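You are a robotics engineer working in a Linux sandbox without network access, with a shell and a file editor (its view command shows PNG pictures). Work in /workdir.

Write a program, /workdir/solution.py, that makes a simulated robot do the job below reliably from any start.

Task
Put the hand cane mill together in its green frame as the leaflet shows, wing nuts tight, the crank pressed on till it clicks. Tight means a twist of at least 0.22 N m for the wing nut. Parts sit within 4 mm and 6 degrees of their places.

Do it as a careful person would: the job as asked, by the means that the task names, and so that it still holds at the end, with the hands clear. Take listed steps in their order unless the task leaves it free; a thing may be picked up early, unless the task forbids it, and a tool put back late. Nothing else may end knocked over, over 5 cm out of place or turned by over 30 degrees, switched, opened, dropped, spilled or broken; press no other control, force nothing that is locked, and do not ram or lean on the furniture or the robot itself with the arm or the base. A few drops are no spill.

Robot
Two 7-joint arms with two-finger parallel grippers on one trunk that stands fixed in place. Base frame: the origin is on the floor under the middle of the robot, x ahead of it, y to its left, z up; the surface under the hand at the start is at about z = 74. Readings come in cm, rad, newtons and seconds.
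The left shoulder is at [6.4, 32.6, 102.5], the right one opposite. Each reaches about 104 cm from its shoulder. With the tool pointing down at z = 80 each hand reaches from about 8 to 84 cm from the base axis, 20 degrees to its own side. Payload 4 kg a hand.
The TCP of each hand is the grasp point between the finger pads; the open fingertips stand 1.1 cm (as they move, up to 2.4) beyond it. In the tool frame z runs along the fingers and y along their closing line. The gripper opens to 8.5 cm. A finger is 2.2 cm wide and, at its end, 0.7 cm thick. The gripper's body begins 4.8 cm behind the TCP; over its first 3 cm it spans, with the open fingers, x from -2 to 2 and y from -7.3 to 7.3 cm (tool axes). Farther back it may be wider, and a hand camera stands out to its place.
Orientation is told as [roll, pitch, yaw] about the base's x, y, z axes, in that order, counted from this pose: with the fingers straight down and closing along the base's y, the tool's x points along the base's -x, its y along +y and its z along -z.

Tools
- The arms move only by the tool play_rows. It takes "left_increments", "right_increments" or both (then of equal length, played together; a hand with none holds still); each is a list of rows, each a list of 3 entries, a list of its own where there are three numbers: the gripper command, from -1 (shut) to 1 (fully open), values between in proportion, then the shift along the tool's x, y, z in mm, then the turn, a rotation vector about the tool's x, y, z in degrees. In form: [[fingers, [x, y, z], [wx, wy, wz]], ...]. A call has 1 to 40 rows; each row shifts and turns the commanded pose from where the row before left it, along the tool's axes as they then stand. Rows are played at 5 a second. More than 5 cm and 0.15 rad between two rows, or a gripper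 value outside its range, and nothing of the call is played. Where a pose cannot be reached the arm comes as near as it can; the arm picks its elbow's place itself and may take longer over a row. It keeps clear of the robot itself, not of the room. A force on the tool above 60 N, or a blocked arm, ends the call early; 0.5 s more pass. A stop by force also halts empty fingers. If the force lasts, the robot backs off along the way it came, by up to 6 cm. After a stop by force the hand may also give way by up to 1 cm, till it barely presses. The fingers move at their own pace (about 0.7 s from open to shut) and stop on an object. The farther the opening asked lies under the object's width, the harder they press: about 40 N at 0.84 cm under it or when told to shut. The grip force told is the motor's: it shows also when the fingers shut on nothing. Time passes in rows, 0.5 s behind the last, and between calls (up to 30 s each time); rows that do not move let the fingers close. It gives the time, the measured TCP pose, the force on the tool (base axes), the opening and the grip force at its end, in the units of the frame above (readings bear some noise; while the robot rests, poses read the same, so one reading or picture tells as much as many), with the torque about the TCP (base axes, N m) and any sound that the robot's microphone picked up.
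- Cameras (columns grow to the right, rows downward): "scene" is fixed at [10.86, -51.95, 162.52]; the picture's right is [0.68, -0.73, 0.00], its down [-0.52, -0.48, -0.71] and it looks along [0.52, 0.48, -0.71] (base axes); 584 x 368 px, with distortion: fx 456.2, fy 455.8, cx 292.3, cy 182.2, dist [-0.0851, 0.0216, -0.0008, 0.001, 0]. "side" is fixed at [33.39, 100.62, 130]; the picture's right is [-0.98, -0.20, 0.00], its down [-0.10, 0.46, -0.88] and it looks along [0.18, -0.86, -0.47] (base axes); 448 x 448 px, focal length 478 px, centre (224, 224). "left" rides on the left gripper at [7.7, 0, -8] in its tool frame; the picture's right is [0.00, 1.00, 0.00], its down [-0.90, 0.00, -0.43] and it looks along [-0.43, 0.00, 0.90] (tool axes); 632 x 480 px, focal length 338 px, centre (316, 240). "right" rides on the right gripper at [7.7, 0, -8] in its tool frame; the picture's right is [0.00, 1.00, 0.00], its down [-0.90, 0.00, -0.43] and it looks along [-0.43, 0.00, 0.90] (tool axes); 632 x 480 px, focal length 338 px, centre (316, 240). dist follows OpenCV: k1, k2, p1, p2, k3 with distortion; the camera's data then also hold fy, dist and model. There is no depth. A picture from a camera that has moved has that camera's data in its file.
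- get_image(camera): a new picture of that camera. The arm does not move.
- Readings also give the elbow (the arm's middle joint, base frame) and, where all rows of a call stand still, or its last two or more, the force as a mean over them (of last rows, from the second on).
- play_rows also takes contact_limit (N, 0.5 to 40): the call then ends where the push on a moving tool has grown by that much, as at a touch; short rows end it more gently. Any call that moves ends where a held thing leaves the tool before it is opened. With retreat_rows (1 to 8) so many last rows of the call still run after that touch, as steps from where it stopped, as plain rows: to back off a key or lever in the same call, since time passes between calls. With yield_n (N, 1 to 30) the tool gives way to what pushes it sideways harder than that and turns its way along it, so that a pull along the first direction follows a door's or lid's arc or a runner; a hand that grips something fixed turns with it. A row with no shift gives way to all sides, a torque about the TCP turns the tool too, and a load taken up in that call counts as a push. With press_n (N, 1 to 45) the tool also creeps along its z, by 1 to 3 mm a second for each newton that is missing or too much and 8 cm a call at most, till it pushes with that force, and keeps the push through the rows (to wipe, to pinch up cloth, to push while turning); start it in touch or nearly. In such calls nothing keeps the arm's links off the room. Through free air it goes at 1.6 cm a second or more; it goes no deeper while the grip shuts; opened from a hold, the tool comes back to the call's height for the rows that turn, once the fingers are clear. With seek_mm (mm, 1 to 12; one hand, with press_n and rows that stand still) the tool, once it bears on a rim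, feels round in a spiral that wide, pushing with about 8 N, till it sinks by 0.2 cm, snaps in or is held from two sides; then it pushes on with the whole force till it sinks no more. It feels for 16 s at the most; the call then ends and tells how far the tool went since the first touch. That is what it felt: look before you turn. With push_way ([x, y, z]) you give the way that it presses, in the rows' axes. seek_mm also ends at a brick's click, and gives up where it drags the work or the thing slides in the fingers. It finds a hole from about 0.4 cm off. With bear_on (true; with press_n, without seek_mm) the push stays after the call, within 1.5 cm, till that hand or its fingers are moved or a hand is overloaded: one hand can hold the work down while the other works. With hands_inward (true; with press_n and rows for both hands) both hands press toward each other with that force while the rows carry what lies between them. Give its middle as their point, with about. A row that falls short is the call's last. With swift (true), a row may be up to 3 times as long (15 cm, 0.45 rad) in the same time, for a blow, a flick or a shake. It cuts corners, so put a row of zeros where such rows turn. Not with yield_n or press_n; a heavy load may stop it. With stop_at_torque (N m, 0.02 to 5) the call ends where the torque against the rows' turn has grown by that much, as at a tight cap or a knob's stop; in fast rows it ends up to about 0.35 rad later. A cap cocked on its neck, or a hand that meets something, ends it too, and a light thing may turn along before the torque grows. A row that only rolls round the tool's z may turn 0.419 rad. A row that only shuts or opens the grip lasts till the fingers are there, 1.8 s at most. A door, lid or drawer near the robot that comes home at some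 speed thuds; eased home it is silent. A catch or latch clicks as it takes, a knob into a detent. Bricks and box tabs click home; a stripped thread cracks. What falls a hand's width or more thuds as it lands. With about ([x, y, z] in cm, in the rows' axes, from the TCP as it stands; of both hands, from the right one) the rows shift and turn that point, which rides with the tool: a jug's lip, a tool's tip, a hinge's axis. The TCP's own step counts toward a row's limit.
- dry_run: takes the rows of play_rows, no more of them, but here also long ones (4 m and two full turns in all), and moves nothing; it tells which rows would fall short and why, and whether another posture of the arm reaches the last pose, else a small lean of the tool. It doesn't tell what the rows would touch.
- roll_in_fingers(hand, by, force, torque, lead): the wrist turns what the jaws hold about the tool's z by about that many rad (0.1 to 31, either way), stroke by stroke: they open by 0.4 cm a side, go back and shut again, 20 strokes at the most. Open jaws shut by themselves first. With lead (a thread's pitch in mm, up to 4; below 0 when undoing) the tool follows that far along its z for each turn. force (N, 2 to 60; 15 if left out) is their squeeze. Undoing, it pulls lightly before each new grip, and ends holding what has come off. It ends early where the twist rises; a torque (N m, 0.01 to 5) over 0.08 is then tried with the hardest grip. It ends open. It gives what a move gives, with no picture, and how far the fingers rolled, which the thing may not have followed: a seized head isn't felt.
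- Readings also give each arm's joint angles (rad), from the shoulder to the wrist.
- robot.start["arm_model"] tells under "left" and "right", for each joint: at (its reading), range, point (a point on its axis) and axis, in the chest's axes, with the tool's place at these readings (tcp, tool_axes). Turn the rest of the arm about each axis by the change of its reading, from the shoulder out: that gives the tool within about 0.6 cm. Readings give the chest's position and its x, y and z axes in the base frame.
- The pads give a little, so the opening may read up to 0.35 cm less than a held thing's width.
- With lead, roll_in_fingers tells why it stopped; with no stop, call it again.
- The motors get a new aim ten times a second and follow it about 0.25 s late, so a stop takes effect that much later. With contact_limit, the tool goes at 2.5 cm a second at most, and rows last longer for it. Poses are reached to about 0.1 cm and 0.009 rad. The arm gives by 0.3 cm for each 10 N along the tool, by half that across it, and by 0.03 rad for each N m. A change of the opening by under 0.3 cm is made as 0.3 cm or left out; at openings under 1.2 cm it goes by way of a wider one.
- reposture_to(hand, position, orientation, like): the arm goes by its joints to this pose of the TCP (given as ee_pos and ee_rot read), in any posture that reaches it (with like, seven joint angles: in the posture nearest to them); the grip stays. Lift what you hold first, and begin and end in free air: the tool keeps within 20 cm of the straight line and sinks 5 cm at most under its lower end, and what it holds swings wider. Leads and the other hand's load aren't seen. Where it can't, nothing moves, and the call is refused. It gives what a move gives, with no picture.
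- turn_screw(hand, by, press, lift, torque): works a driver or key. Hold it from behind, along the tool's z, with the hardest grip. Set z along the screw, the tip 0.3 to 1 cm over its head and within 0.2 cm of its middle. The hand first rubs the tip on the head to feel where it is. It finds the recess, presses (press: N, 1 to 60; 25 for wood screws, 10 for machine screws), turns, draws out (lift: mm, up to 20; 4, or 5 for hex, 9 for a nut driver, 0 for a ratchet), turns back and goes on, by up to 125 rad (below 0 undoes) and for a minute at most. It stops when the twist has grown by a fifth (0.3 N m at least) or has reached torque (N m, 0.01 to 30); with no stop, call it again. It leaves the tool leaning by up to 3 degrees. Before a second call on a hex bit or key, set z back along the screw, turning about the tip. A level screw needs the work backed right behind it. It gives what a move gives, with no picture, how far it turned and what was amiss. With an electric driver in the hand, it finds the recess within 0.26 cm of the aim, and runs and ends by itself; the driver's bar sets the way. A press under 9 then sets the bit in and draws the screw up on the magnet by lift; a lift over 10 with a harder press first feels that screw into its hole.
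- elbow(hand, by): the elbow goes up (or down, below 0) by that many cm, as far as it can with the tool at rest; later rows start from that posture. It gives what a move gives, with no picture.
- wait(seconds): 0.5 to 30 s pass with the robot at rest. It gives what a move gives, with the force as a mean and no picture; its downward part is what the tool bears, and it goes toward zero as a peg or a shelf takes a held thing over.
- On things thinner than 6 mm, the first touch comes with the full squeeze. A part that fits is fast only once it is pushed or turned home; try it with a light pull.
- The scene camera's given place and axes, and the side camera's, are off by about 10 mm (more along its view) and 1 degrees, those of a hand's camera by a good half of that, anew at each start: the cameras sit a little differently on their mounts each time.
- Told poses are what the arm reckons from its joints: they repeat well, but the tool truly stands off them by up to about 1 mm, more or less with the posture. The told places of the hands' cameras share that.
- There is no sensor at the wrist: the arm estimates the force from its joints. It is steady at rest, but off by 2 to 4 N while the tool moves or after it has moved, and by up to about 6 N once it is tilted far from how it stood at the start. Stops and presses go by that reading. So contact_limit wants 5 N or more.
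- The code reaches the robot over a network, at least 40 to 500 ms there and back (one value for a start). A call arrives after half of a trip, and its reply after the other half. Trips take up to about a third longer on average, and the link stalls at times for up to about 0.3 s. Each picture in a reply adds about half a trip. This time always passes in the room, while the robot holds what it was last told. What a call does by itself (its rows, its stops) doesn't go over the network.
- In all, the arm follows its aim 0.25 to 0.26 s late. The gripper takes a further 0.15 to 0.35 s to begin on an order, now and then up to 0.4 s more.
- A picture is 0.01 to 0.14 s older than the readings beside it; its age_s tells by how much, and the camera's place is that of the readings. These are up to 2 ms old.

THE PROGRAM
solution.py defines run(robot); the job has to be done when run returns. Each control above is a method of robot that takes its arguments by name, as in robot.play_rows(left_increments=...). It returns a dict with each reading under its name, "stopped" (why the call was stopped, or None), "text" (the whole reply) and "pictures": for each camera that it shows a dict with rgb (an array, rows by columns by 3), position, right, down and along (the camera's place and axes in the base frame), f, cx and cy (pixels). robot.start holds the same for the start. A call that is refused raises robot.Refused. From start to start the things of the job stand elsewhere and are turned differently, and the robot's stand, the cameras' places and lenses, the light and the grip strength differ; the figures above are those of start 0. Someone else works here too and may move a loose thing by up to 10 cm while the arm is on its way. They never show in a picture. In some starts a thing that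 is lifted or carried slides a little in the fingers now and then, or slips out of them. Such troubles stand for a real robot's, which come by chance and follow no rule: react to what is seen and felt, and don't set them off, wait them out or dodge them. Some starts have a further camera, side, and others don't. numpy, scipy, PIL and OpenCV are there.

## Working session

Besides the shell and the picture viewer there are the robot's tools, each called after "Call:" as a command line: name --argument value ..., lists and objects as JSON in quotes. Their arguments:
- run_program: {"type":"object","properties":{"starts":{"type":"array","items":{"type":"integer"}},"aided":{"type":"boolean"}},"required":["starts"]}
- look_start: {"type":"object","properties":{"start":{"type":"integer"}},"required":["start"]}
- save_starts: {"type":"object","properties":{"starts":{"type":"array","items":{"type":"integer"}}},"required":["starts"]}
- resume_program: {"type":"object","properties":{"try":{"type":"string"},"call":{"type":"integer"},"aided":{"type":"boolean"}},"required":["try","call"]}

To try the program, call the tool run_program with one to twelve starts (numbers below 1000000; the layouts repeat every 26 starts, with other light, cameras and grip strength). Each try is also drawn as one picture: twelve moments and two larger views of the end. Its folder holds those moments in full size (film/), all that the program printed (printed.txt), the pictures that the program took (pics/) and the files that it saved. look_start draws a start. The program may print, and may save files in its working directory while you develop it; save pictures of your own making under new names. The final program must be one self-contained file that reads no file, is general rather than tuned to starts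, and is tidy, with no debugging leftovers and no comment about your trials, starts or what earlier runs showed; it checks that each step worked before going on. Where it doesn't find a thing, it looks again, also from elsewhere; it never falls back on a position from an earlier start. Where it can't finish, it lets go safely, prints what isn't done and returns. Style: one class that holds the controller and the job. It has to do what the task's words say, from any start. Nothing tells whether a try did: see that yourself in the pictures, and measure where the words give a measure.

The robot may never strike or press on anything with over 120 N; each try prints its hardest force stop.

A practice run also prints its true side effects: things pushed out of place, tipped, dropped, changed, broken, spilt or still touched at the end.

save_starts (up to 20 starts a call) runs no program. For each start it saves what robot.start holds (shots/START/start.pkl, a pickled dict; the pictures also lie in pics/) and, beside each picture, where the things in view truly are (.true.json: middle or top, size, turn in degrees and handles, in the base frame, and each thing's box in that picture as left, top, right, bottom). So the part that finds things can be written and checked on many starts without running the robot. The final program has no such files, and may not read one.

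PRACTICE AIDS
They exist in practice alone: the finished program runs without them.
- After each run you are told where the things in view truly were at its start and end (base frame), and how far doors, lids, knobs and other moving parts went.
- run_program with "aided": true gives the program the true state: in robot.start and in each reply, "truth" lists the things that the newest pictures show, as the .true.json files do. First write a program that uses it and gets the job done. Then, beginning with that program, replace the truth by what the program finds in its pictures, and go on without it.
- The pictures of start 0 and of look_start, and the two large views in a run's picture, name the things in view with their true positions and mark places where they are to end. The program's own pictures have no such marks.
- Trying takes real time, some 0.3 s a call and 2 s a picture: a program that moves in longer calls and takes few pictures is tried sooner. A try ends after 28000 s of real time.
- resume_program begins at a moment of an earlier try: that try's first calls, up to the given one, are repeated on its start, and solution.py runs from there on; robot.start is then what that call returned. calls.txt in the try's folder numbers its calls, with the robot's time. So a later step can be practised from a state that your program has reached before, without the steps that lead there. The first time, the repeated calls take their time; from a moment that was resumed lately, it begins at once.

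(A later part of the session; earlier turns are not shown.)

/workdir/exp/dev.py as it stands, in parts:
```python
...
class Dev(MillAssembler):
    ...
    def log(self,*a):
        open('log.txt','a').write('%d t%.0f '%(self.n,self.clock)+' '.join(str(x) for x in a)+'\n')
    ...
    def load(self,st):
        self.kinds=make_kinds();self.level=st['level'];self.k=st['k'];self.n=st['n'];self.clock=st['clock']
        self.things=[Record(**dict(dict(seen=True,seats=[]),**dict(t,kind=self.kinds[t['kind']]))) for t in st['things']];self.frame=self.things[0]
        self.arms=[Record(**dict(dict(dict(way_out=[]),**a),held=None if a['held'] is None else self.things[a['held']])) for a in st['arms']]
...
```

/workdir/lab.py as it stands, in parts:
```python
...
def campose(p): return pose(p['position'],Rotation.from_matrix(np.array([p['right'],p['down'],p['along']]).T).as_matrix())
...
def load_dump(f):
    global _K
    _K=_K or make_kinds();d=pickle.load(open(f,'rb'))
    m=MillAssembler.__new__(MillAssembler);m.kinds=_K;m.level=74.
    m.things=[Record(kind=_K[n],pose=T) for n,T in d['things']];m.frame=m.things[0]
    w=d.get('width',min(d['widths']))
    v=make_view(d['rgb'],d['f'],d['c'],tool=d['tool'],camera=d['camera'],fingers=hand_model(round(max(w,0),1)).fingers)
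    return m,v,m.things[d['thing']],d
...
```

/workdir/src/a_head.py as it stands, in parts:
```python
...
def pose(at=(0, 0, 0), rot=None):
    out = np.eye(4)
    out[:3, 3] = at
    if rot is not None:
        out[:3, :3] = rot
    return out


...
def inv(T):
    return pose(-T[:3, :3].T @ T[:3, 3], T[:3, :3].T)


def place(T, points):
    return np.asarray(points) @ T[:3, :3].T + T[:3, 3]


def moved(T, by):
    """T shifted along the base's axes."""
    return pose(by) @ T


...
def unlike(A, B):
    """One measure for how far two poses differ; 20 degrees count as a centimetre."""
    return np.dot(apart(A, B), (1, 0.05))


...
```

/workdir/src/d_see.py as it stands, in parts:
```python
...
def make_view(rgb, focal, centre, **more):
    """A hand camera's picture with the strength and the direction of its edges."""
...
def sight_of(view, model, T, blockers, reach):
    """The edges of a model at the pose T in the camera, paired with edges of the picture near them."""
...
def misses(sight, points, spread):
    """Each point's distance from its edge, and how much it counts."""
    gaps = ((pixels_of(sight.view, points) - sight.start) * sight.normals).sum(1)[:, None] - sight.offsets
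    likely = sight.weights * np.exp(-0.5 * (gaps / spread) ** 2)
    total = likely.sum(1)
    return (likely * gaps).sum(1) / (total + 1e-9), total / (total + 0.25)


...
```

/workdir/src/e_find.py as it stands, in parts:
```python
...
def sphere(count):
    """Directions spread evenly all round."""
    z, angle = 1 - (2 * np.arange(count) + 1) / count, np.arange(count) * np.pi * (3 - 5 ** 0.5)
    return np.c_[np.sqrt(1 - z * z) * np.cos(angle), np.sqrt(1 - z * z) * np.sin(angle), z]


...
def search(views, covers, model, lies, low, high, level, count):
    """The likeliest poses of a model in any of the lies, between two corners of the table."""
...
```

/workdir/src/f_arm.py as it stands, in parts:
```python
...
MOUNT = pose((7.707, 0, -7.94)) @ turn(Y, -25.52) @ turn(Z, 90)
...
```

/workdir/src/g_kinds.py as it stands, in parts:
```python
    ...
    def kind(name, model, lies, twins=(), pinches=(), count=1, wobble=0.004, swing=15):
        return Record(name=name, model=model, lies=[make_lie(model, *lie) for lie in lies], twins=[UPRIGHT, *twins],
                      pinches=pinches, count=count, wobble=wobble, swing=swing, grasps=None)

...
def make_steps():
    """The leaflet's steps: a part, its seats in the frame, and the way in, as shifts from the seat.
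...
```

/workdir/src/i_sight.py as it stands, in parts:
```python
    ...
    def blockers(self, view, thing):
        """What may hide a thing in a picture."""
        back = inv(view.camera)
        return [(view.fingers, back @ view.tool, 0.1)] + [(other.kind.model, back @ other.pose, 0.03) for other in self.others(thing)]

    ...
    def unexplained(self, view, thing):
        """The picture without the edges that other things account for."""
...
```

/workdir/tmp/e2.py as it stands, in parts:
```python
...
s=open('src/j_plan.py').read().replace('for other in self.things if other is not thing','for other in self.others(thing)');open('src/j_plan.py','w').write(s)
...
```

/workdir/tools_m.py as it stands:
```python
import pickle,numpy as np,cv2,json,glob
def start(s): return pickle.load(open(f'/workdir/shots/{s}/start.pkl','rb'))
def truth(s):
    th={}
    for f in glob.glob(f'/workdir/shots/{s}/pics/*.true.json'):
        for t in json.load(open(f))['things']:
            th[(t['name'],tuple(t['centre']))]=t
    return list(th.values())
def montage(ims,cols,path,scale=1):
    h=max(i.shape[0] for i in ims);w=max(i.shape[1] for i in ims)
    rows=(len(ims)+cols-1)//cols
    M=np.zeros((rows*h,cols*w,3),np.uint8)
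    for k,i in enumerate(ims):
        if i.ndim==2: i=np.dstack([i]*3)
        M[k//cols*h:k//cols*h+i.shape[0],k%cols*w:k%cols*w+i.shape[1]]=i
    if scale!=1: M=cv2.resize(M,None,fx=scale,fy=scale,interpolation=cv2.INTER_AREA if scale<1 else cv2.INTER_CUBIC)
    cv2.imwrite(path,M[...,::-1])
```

View /workdir/tmp/a.png

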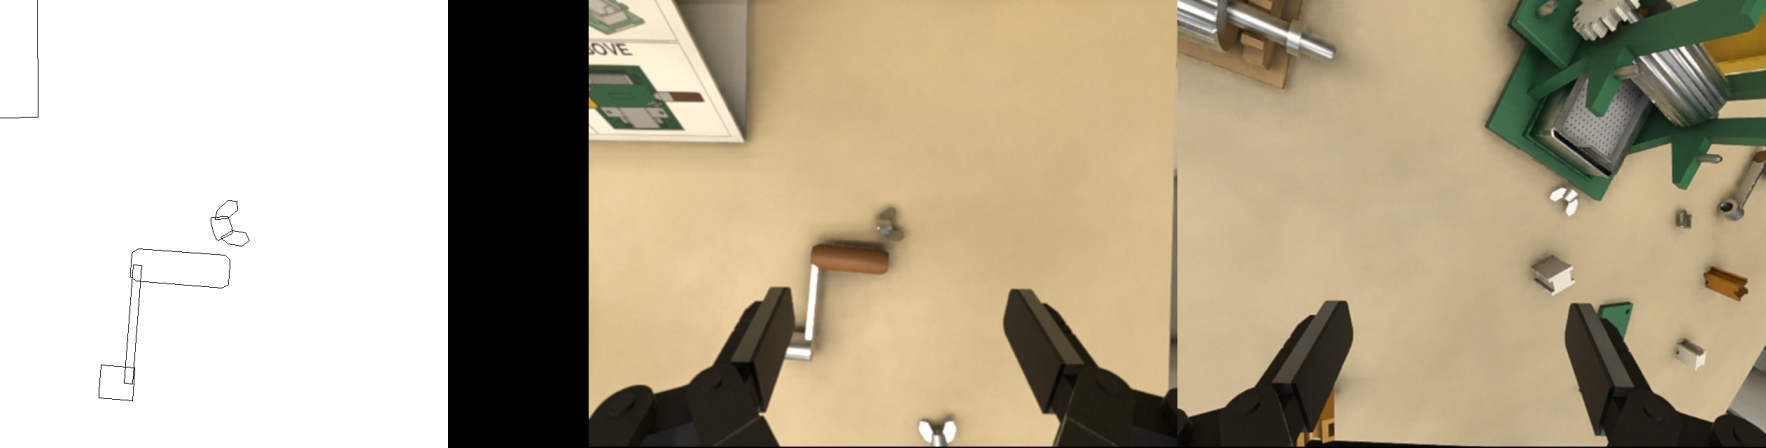

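```bash
cd /workdir; grep -E "survey tall|DROPP|FIND|find |tumbled|TROUBLE|ROUGH|PLAN| place " runs/034_start28/log.txt | cut -c1-150 | awk '$1>140 || /survey/' | head -64
```

```text
43 t75  survey tall block q0.71 [ 36.57 -16.96  76.31]
43 t75  survey tall block q0.64 [ 54.79 -42.09  76.29]
148 t265 PLAN tall block right  w2.1 cost4.3 legs1 lean15@117 cam117 -> lean15@0 cam0 [64.01  0.7  82.43] cpu2.0
153 t279  place tall block True q0.77 L483 [ 36.44 -16.89  76.31] d [0.12 0.08 0.  ] [-0.02 -0.05  0.28]
155 t282  place tall block True q0.79 L677 [ 36.46 -16.92  76.3 ] d [-0.03  0.   -0.  ] [ 0.   -0.01  0.07]
161 t290 PLAN tall block right held w2.1 cost4.0 legs1 lean15@119 cam118 -> lean15@0 cam0 [64.01  0.7  82.43] cpu0.4
162 t292 DROPPED tall block [ 37.08 -16.57  92.91]
165 t296 TROUBLE dropped ['ile "solution.py", line 1568, in advance', 'File "solution.py", line 1436, in insert', 'File "solution.py", line 960, in tr
167 t301 FIND tall block
177 t316  find tall block 3 q0.19 [63.91  0.78 84.77] [0. 0. 1.] []
177 t316  tumbled q0.31 [ 21.98 -19.1   75.98] [-0.86  0.51 -0.03] cpu44
186 t359  find tall block 3 q0.24 [ 61.06 -13.84  75.07] [0. 1. 0.] []
186 t359  tumbled q0.35 [57.06 -8.26 77.7 ] [-0.41  0.54 -0.73] cpu41
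198 t409  find tall block 3 q0.39 [64.32  1.53 84.72] [-0. -0.  1.] []
198 t409  tumbled q0.49 [59.53 -4.24 77.87] [-0.47  0.88 -0.09] cpu37
209 t455  find tall block 3 q0.33 [ 70.68 -37.6   75.52] [-1. -0. -0.] []
209 t455  tumbled q0.31 [ 69.35 -11.64  79.6 ] [ 0.53  0.78 -0.34] cpu38
220 t503  find tall block 3 q0.44 [64.11  0.7  84.72] [-0. -0.  1.] []
220 t503  tumbled q0.52 [61.86 -5.53 77.94] [-0.48  0.85 -0.21] cpu65
220 t503 PLAN none tall block
220 t503 ROUGH None cpu1.0
220 t503 TROUBLE no grip takes the tall block ['File "solution.py", line 1615, in fit', 'ile "solution.py", line 1750, in advance', 'ile "solution.py"
221 t535 FIND tall block
232 t552  find tall block 3 q0.40 [62.04 -5.73 77.94] [-0.48  0.85 -0.21] []
232 t552  tumbled q0.29 [67.6  -3.78 78.95] [-0.1   0.99 -0.05] cpu70
243 t601  find tall block 3 q0.52 [61.86 -6.04 77.94] [-0.48  0.85 -0.21] []
243 t601  tumbled q0.55 [64.03 -5.47 78.77] [0.23 0.93 0.27] cpu64
243 t601 PLAN none tall block
243 t601 ROUGH None cpu0.7
243 t601 TROUBLE no grip takes the tall block ['File "solution.py", line 1615, in fit', 'ile "solution.py", line 1750, in advance', 'ile "solution.py"
244 t632 FIND tall block
255 t649  find tall block 3 q0.44 [62.1  -6.17 77.94] [-0.48  0.85 -0.21] []
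255 t649  tumbled q0.48 [64.12 -4.05 76.67] [-0.97 -0.21  0.08] cpu61
266 t698  find tall block 3 q0.48 [61.9  -6.03 77.94] [-0.48  0.85 -0.21] []
266 t698  tumbled q0.55 [64.03 -5.48 78.82] [0.24 0.95 0.21] cpu63
266 t698 PLAN none tall block
266 t698 ROUGH None cpu0.9
266 t698 TROUBLE no grip takes the tall block ['File "solution.py", line 1615, in fit', 'ile "solution.py", line 1750, in advance', 'ile "solution.py"
267 t730 FIND tall block
278 t747  find tall block 3 q0.64 [64.64 -5.68 78.82] [0.24 0.95 0.21] []
278 t747 PLAN none tall block
278 t747 ROUGH None cpu0.6
278 t747 TROUBLE no grip takes the tall block ['File "solution.py", line 1615, in fit', 'ile "solution.py", line 1750, in advance', 'ile "solution.py"
279 t751 FIND tall block
285 t763  find tall block 2 q0.54 [64.73 -5.69 78.82] [0.24 0.95 0.21] []
285 t763  tumbled q0.18 [67.38 -7.14 77.26] [0.3  0.91 0.28] cpu49
285 t763 PLAN none tall block
285 t763 ROUGH None cpu0.7
285 t763 TROUBLE no grip takes the tall block ['File "solution.py", line 1615, in fit', 'ile "solution.py", line 1750, in advance', 'ile "solution.py"
286 t795 FIND tall block
292 t807  find tall block 2 q0.57 [64.91 -6.07 78.82] [0.24 0.95 0.21] []
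292 t807  tumbled q0.36 [64.22 -6.69 77.8 ] [ 0.51  0.74 -0.44] cpu49
292 t807 PLAN none tall block
292 t807 ROUGH None cpu0.6
292 t807 TROUBLE no grip takes the tall block ['File "solution.py", line 1615, in fit', 'ile "solution.py", line 1750, in advance', 'ile "solution.py"
293 t839 FIND tall block
302 t852  find tall block 3 q0.56 [64.87 -6.08 78.82] [0.24 0.95 0.21] []
302 t852  tumbled q0.34 [63.3  -3.54 78.3 ] [-0.98  0.   -0.21] cpu68
302 t852 PLAN none tall block
302 t852 ROUGH None cpu0.6
302 t852 TROUBLE no grip takes the tall block ['File "solution.py", line 1615, in fit', 'ile "solution.py", line 1750, in advance', 'ile "solution.py"
303 t884 FIND tall block
312 t897  find tall block 3 q0.57 [64.9  -6.09 78.82] [0.24 0.95 0.21] []
312 t897  tumbled q0.38 [64.89 -6.57 77.7 ] [0.37 0.81 0.45] cpu72
```

```bash
cd /workdir; cat > findset.py <<'E'
from lab import *
import json,re,os
def cases():
    out=[]
    for run in sorted(glob.glob('runs/0[23]*_start*')):
        if not os.path.exists(run+'/log.txt'): continue
        L=open(run+'/log.txt').read().split('\n')
        for i,l in enumerate(L):
            g=re.match(r'(\d+) t\d+  find (.*?) (\d) q([\d.]+) \[(.*?)\]',l)
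            if g and os.path.exists(run+'/v%04d_find.pkl'%int(g[1])):
                nxt=next((x for x in L[i+1:] if re.search(r'  find | place |TROUBLE',x)),'')
                out.append((run,int(g[1]),g[2],int(g[3]),float(g[4]),' True ' in nxt))
    return out
def load_find(run,n,count=3):
    m,v,th,d=load_dump(run+'/v%04d_find.pkl'%n);m.level=d['level'];mount=inv(v.tool)@v.camera
    fs=sorted([f for f in glob.glob(run+'/pics/*.json') if 'true' not in f and ('left' in f or 'right' in f)],key=lambda f:int(f.split('/')[-1].split('_')[0]))
    ps=[json.load(open(f)) for f in fs];c=[k for k,p in enumerate(ps) if unlike(campose(p)@inv(MOUNT),v.tool)<.02]
    k=min(c,key=lambda k:np.abs(cv2.imread(fs[k][:-4]+'png')[...,::-1].astype(int)-v.rgb).mean())
    views=[]
    for j in range(k-count+1,k+1):
        p=ps[j];T=campose(p)@inv(MOUNT)
        views.append(make_view(cv2.imread(fs[j][:-4]+'png')[...,::-1].copy(),p['f'],(p['cx'],p['cy']),tool=T,camera=T@mount,fingers=v.fingers))
    th.seats=[m.frame.pose@s@tw for st in make_steps() if st.name==th.kind.name for s in st.seats for tw in th.kind.twins];th.source=None
    return m,views,th,d
E
python -c "
from findset import *
C=cases();print(len(C))
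import collections
for k,v in collections.Counter((c[0],c[2],c[5]) for c in C).items(): print(k,v,[c[4] for c in C if (c[0],c[2],c[5])==k][:14])
"
```

```text
628
('runs/026_start23', 'juice pan', False) 15 [0.81, 0.75, 0.79, 0.73, 0.69, 0.75, 0.73, 0.73, 0.7, 0.74, 0.81, 0.7, 0.79, 0.76]
('runs/026_start23', 'juice pan', True) 1 [0.73]
('runs/026_start23', 'pulp strainer', False) 18 [0.75, 0.79, 0.74, 0.78, 0.73, 0.78, 0.75, 0.79, 0.73, 0.78, 0.75, 0.79, 0.74, 0.79]
('runs/026_start3', 'wing nut', False) 2 [0.51, 0.54]
('runs/026_start3', 'wing nut', True) 2 [0.55, 0.57]
('runs/026_start7', 'short block', False) 1 [0.61]
('runs/026_start7', 'short block', True) 1 [0.64]
('runs/026_start7', 'wing nut', False) 40 [0.53, 0.55, 0.49, 0.25, 0.3, 0.39, 0.33, 0.36, 0.28, 0.25, 0.31, 0.31, 0.31, 0.32]
('runs/026_start7', 'wing nut', True) 2 [0.56, 0.45]
('runs/026_start8', 'wing nut', False) 4 [0.6, 0.67, 0.64, 0.6]
('runs/028_start0', 'wing nut', False) 1 [0.58]
('runs/028_start0', 'wing nut', True) 1 [0.61]
('runs/029_start0', 'wing nut', False) 3 [0.56, 0.54, 0.61]
('runs/029_start0', 'wing nut', True) 1 [0.62]
('runs/030_start0', 'wing nut', False) 1 [0.6]
('runs/030_start0', 'wing nut', True) 1 [0.64]
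('runs/031_start11', 'pulp strainer', False) 1 [0.49]
('runs/031_start11', 'pulp strainer', True) 1 [0.5]
('runs/031_start16', 'wing nut', False) 36 [0.34, 0.34, 0.32, 0.32, 0.31, 0.33, 0.25, 0.35, 0.3, 0.36, 0.39, 0.31, 0.28, 0.3]
('runs/031_start2', 'tall block', False) 1 [0.66]
('runs/031_start2', 'tall block', True) 1 [0.74]
('runs/031_start2', 'crank', False) 324 [0.34, 0.33, 0.3, 0.29, 0.45, 0.44, 0.43, 0.36, 0.26, 0.41, 0.43, 0.27, 0.29, 0.35]
('runs/031_start2', 'crank', True) 1 [0.54]
('runs/031_start23', 'short block', False) 1 [0.7]
('runs/031_start23', 'short block', True) 1 [0.71]
('runs/031_start23', 'wing nut', False) 30 [0.58, 0.62, 0.6, 0.64, 0.57, 0.62, 0.59, 0.61, 0.58, 0.66, 0.58, 0.65, 0.61, 0.68]
('runs/031_start5', 'short block', False) 1 [0.67]
('runs/031_start5', 'short block', True) 1 [0.77]
('runs/031_start5', 'wing nut', False) 43 [0.62, 0.67, 0.57, 0.61, 0.37, 0.53, 0.62, 0.34, 0.54, 0.54, 0.35, 0.59, 0.52, 0.42]
('runs/031_start8', 'wing nut', False) 3 [0.61, 0.68, 0.64]
('runs/031_start8', 'wing nut', True) 1 [0.61]
('runs/032_start23', 'wing nut', False) 6 [0.59, 0.6, 0.67, 0.62, 0.62, 0.57]
('runs/032_start5', 'wing nut', False) 6 [0.59, 0.7, 0.71, 0.71, 0.71, 0.72]
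('runs/032_start8', 'wing nut', False) 6 [0.67, 0.69, 0.71, 0.74, 0.69, 0.73]
('runs/033_start23', 'wing nut', True) 1 [0.64]
('runs/033_start23', 'wing nut', False) 1 [0.67]
('runs/033_start5', 'wing nut', True) 3 [0.69, 0.68, 0.67]
('runs/033_start5', 'wing nut', False) 1 [0.7]
('runs/033_start8', 'wing nut', True) 2 [0.74, 0.74]
('runs/033_start8', 'wing nut', False) 1 [0.64]
('runs/034_start28', 'juice pan', True) 1 [0.8]
('runs/034_start28', 'tall block', False) 18 [0.19, 0.24, 0.39, 0.33, 0.44, 0.4, 0.52, 0.44, 0.48, 0.64, 0.54, 0.57, 0.56, 0.57]
('runs/034_start31', 'tall block', False) 1 [0.42]
('runs/034_start31', 'tall block', True) 1 [0.69]
('runs/034_start31', 'wing nut', True) 2 [0.64, 0.63]
('runs/034_start31', 'feed chute', True) 1 [0.74]
('runs/034_start33', 'juice pan', True) 1 [0.82]
('runs/034_start33', 'short roller', True) 1 [0.7]
('runs/034_start33', 'tall block', True) 2 [0.76, 0.73]
('runs/034_start33', 'gear guard', True) 1 [0.84]
('runs/034_start33', 'wing nut', False) 1 [0.56]
('runs/034_start33', 'wing nut', True) 2 [0.57, 0.6]
('runs/034_start36', 'long roller', True) 1 [0.54]
('runs/034_start36', 'tall block', True) 1 [0.69]
('runs/034_start36', 'short block', True) 1 [0.65]
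('runs/034_start36', 'wing nut', False) 12 [0.5, 0.58, 0.56, 0.55, 0.57, 0.56, 0.58, 0.55, 0.56, 0.59, 0.56, 0.57]
('runs/034_start42', 'juice pan', True) 1 [0.78]
('runs/034_start42', 'top bridge', True) 2 [0.92, 0.9]
('runs/034_start42', 'wing nut', True) 3 [0.67, 0.65, 0.58]
('runs/034_start49', 'pulp strainer', True) 2 [0.78, 0.59]
('runs/034_start49', 'short roller', True) 1 [0.66]
('runs/034_start49', 'short block', True) 1 [0.8]
('runs/034_start49', 'wing nut', True) 2 [0.72, 0.72]
('runs/034_start49', 'feed chute', True) 1 [0.86]
('runs/034_start49', 'crank', True) 1 [0.83]
```

```bash
cd /workdir; cat > tmp/f1.py <<'E'
from findset import *
import sys
C=cases();sel=[c for c in C if c[5]]
F=[c for c in C if not c[5]]
sel+=[c for c in F if c[0].endswith('034_start28')][:12]+[c for c in F if c[0].endswith('034_start31')]+[c for c in F if c[0].endswith('031_start16')][:36:4]+[c for c in F if c[0].endswith('031_start5')][:18:3]+[c for c in F if c[0].endswith('031_start2') and c[2]=='crank'][4:8]
def calm(v,k=2.0,w=15):
    s=np.linalg.norm(v.edges,axis=2);q=cv2.medianBlur(np.uint8((s*1000).clip(0,255)),w)/1000
    return s>k*q
def sup(m,th,T,views):
    L=np.zeros(2)
    for v in views:
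        C=inv(v.camera)@T;s=sight_of(v,th.kind.model,C,m.blockers(v,th),3)
        if len(s.points): L+=(np.minimum(1.3*misses(s,place(C,s.points),0.9)[1],1)@s.length,s.length.sum())
    return L[0]/(L[1]+60),L[1]
for c in sel:
    try: m,views,th,d=load_find(c[0],c[1],c[3])
    except Exception as e: print(c,'ERR',e);continue
    T=d['before'];bare=[m.unexplained(v,th) for v in views]
    r=[sup(m,th,T,views)[0],sup(m,th,T,bare)[0]]
    for k,w in ((2,15),(2,21),(3,21)):
        r.append(sup(m,th,T,[Record(**{**vars(b),'edges':b.edges*calm(v,k,w)[...,None]}) for b,v in zip(bare,views)])[0])
    ch=np.mean([sup(m,th,moved(T,.45*s),bare)[0] for s in sphere(8)])
    print(c[0][5:],c[1],c[2][:11].ljust(11),'T' if c[5] else '-',np.round(r,2),'ch%.2f net%.2f'%(ch,r[1]-ch),'L%.0f'%sup(m,th,T,views)[1],place(T,th.kind.model.middle).round(0))
E
python -c "exec(open('tmp/f1.py').read())"
```

```text
026_start23 128 juice pan   T [0.81 0.81 0.72 0.74 0.68] ch0.51 net0.30 L3052 [73. 41. 76.]
026_start3 453 wing nut    T [0.55 0.55 0.45 0.47 0.33] ch0.25 net0.30 L445 [ 56. -27.  75.]
026_start3 473 wing nut    T [0.56 0.56 0.47 0.51 0.38] ch0.24 net0.32 L448 [ 56. -26.  75.]
026_start7 197 short block T [0.65 0.65 0.61 0.63 0.56] ch0.27 net0.38 L581 [ 61. -36.  76.]
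026_start7 418 wing nut    T [0.56 0.56 0.52 0.51 0.44] ch0.21 net0.35 L454 [ 78. -15.  75.]
026_start7 563 wing nut    T [0.48 0.44 0.35 0.36 0.29] ch0.17 net0.26 L574 [62.  4. 92.]
028_start0 303 wing nut    T [0.62 0.62 0.52 0.56 0.47] ch0.26 net0.36 L474 [ 54. -25.  75.]
029_start0 318 wing nut    T [0.62 0.62 0.49 0.54 0.42] ch0.25 net0.37 L464 [ 53. -26.  75.]
030_start0 504 wing nut    T [0.63 0.63 0.48 0.52 0.38] ch0.24 net0.39 L458 [ 55. -29.  75.]
031_start11 81 pulp strain T [0.5  0.5  0.32 0.34 0.2 ] ch0.42 net0.08 L2549 [100.  46.  75.]
031_start2 140 tall block  T [0.74 0.71 0.54 0.61 0.58] ch0.46 net0.25 L1020 [ 40. -21.  76.]
031_start2 1557 crank       T [0.53 0.06 0.01 0.01 0.  ] ch0.20 net-0.14 L282 [49. 33. 75.]
031_start23 310 short block T [0.7  0.71 0.6  0.63 0.53] ch0.34 net0.37 L843 [ 60. -19.  76.]
031_start5 261 short block T [0.76 0.76 0.74 0.76 0.73] ch0.32 net0.44 L607 [ 48. -17.  76.]
031_start8 321 wing nut    T [0.62 0.62 0.54 0.54 0.51] ch0.26 net0.36 L361 [70. 18. 75.]
033_start23 69 wing nut    T [0.64 0.64 0.55 0.57 0.5 ] ch0.26 net0.38 L653 [ 45. -18.  75.]
033_start5 70 wing nut    T [0.69 0.69 0.63 0.65 0.6 ] ch0.29 net0.40 L589 [ 38. -15.  75.]
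033_start5 100 wing nut    T [0.69 0.69 0.62 0.63 0.58] ch0.27 net0.42 L625 [60. 40. 75.]
033_start5 127 wing nut    T [0.66 0.66 0.57 0.58 0.52] ch0.29 net0.38 L623 [62. 27. 75.]
033_start8 70 wing nut    T [0.74 0.74 0.72 0.72 0.71] ch0.30 net0.44 L693 [ 53. -48.  75.]
033_start8 114 wing nut    T [0.74 0.74 0.69 0.71 0.66] ch0.28 net0.46 L661 [58. 34. 75.]
034_start28 71 juice pan   T [0.8  0.8  0.73 0.74 0.7 ] ch0.54 net0.26 L4385 [72. 13. 76.]
034_start31 156 tall block  T [0.69 0.69 0.65 0.66 0.59] ch0.30 net0.39 L996 [ 31. -15.  75.]
034_start31 374 wing nut    T [0.64 0.64 0.51 0.54 0.43] ch0.25 net0.38 L681 [47. -4. 75.]
034_start31 530 wing nut    T [0.62 0.62 0.53 0.54 0.47] ch0.29 net0.34 L692 [ 38. -29.  75.]
034_start31 675 feed chute  T [0.74 0.74 0.64 0.67 0.57] ch0.43 net0.32 L2842 [ 83. -45.  75.]
034_start33 69 juice pan   T [0.82 0.82 0.75 0.76 0.71] ch0.54 net0.29 L4418 [76. 38. 76.]
034_start33 152 short rolle T [0.7  0.64 0.5  0.52 0.42] ch0.37 net0.27 L2133 [64. 39. 78.]
034_start33 202 tall block  T [0.76 0.76 0.71 0.73 0.69] ch0.33 net0.43 L1421 [46. 20. 75.]
034_start33 272 tall block  T [0.73 0.73 0.55 0.62 0.48] ch0.37 net0.36 L1283 [ 63. -22.  76.]
034_start33 399 gear guard  T [0.84 0.84 0.75 0.77 0.69] ch0.36 net0.48 L2839 [ 78. -34.  77.]
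034_start33 625 wing nut    T [0.57 0.57 0.48 0.48 0.39] ch0.27 net0.30 L635 [ 87. -23.  75.]
034_start33 651 wing nut    T [0.61 0.61 0.45 0.49 0.37] ch0.25 net0.36 L638 [ 60. -33.  75.]
034_start36 54 long roller T [0.57 0.54 0.38 0.41 0.29] ch0.30 net0.24 L2603 [57. 34. 78.]
034_start36 178 tall block  T [0.69 0.69 0.53 0.56 0.48] ch0.43 net0.26 L1361 [76. -3. 75.]
034_start36 282 short block T [0.65 0.65 0.6  0.62 0.57] ch0.29 net0.36 L774 [73. -5. 76.]
034_start42 71 juice pan   T [0.79 0.78 0.72 0.73 0.69] ch0.50 net0.29 L4372 [73.  6. 76.]
034_start42 329 top bridge  T [0.92 0.92 0.89 0.91 0.83] ch0.46 net0.46 L2409 [ 61. -40.  75.]
034_start42 355 top bridge  T [0.9  0.9  0.87 0.88 0.84] ch0.38 net0.52 L2435 [ 61. -40.  75.]
034_start42 407 wing nut    T [0.67 0.67 0.57 0.6  0.52] ch0.27 net0.39 L661 [ 47. -27.  75.]
034_start42 451 wing nut    T [0.65 0.65 0.59 0.62 0.56] ch0.28 net0.37 L642 [ 47. -27.  75.]
034_start42 594 wing nut    T [0.58 0.58 0.53 0.55 0.51] ch0.27 net0.31 L519 [ 61. -21.  75.]
034_start49 95 pulp strain T [0.78 0.78 0.63 0.64 0.53] ch0.53 net0.26 L4438 [76. 48. 75.]
034_start49 110 pulp strain T [0.58 0.58 0.45 0.46 0.31] ch0.47 net0.11 L4448 [77. 43. 75.]
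034_start49 181 short rolle T [0.66 0.55 0.42 0.44 0.31] ch0.34 net0.22 L2179 [60. 38. 78.]
034_start49 306 short block T [0.8  0.8  0.75 0.77 0.65] ch0.47 net0.33 L1270 [60. -8. 75.]
034_start49 425 wing nut    T [0.72 0.72 0.68 0.69 0.62] ch0.26 net0.46 L635 [43. 23. 75.]
034_start49 577 wing nut    T [0.71 0.71 0.67 0.69 0.66] ch0.28 net0.43 L653 [ 59. -32.  75.]
034_start49 737 feed chute  T [0.86 0.86 0.79 0.81 0.76] ch0.52 net0.34 L2940 [ 79. -30.  75.]
034_start49 827 crank       T [0.84 0.84 0.75 0.76 0.63] ch0.47 net0.37 L1411 [ 59. -12.  75.]
034_start28 177 tall block  - [0.26 0.23 0.15 0.19 0.04] ch0.21 net0.03 L63 [64.  1. 85.]
034_start28 186 tall block  - [0.25 0.25 0.02 0.02 0.01] ch0.21 net0.04 L1456 [ 61. -14.  75.]
034_start28 198 tall block  - [0.42 0.25 0.2  0.2  0.11] ch0.20 net0.05 L711 [64.  2. 85.]
034_start28 209 tall block  - [0.36 0.32 0.02 0.04 0.01] ch0.26 net0.07 L1666 [ 71. -38.  76.]
034_start28 220 tall block  - [0.42 0.28 0.11 0.15 0.1 ] ch0.27 net0.01 L785 [64.  1. 85.]
034_start28 232 tall block  - [0.43 0.41 0.1  0.09 0.02] ch0.33 net0.08 L496 [62. -6. 78.]
034_start28 243 tall block  - [0.51 0.48 0.15 0.19 0.02] ch0.33 net0.15 L536 [62. -6. 78.]
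034_start28 255 tall block  - [0.4  0.32 0.07 0.05 0.04] ch0.32 net0.01 L432 [62. -6. 78.]
034_start28 266 tall block  - [0.47 0.43 0.18 0.22 0.03] ch0.33 net0.10 L429 [62. -6. 78.]
034_start28 278 tall block  - [0.63 0.36 0.09 0.12 0.08] ch0.28 net0.08 L206 [65. -6. 79.]
034_start28 285 tall block  - [0.57 0.31 0.12 0.13 0.09] ch0.21 net0.10 L149 [65. -6. 79.]
034_start28 292 tall block  - [0.57 0.18 0.16 0.16 0.16] ch0.15 net0.03 L89 [65. -6. 79.]
034_start31 144 tall block  - [0.42 0.22 0.17 0.16 0.13] ch0.18 net0.04 L265 [64.  6. 85.]
031_start16 481 wing nut    - [0.32 0.18 0.09 0.09 0.07] ch0.13 net0.05 L340 [ 62. -15.  93.]
031_start16 493 wing nut    - [0.31 0.24 0.08 0.08 0.07] ch0.16 net0.08 L294 [ 66. -19.  75.]
031_start16 505 wing nut    - [0.29 0.2  0.04 0.04 0.03] ch0.17 net0.03 L338 [ 79. -42.  75.]
031_start16 517 wing nut    - [0.28 0.26 0.03 0.05 0.03] ch0.21 net0.04 L391 [ 56. -51.  75.]
031_start16 532 wing nut    - [0.33 0.29 0.03 0.03 0.01] ch0.18 net0.11 L310 [61. -2. 75.]
031_start16 546 wing nut    - [0.32 0.27 0.05 0.08 0.05] ch0.21 net0.05 L548 [ 79. -41.  75.]
031_start16 560 wing nut    - [0.34 0.15 0.09 0.08 0.05] ch0.11 net0.04 L254 [49. 12. 75.]
031_start16 572 wing nut    - [0.37 0.35 0.22 0.23 0.17] ch0.26 net0.09 L200 [83. 10. 75.]
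031_start16 584 wing nut    - [0.23 0.23 0.13 0.13 0.11] ch0.11 net0.12 L206 [59. 60. 75.]
031_start5 258 short block - [0.67 0.67 0.66 0.65 0.63] ch0.27 net0.40 L283 [ 48. -17.  76.]
031_start5 348 wing nut    - [0.56 0.39 0.33 0.34 0.33] ch0.23 net0.16 L197 [ 34. -29.  75.]
031_start5 357 wing nut    - [0.61 0.36 0.32 0.31 0.3 ] ch0.23 net0.13 L161 [ 34. -29.  75.]
031_start5 367 wing nut    - [0.61 0.36 0.32 0.34 0.33] ch0.23 net0.12 L180 [ 34. -29.  75.]
031_start5 377 wing nut    - [0.49 0.28 0.27 0.28 0.28] ch0.24 net0.04 L89 [ 34. -29.  75.]
031_start5 387 wing nut    - [0.51 0.29 0.3  0.28 0.28] ch0.21 net0.08 L172 [ 34. -29.  75.]
031_start2 662 crank       - [0.45 0.34 0.1  0.24 0.04] ch0.31 net0.03 L561 [ 82. -26.  75.]
031_start2 665 crank       - [0.43 0.33 0.12 0.22 0.04] ch0.30 net0.03 L1103 [ 82. -24.  75.]
031_start2 668 crank       - [0.43 0.31 0.09 0.17 0.02] ch0.27 net0.04 L1566 [ 82. -25.  75.]
031_start2 674 crank       - [0.37 0.15 0.02 0.03 0.01] ch0.13 net0.02 L357 [73. -7. 75.]
```

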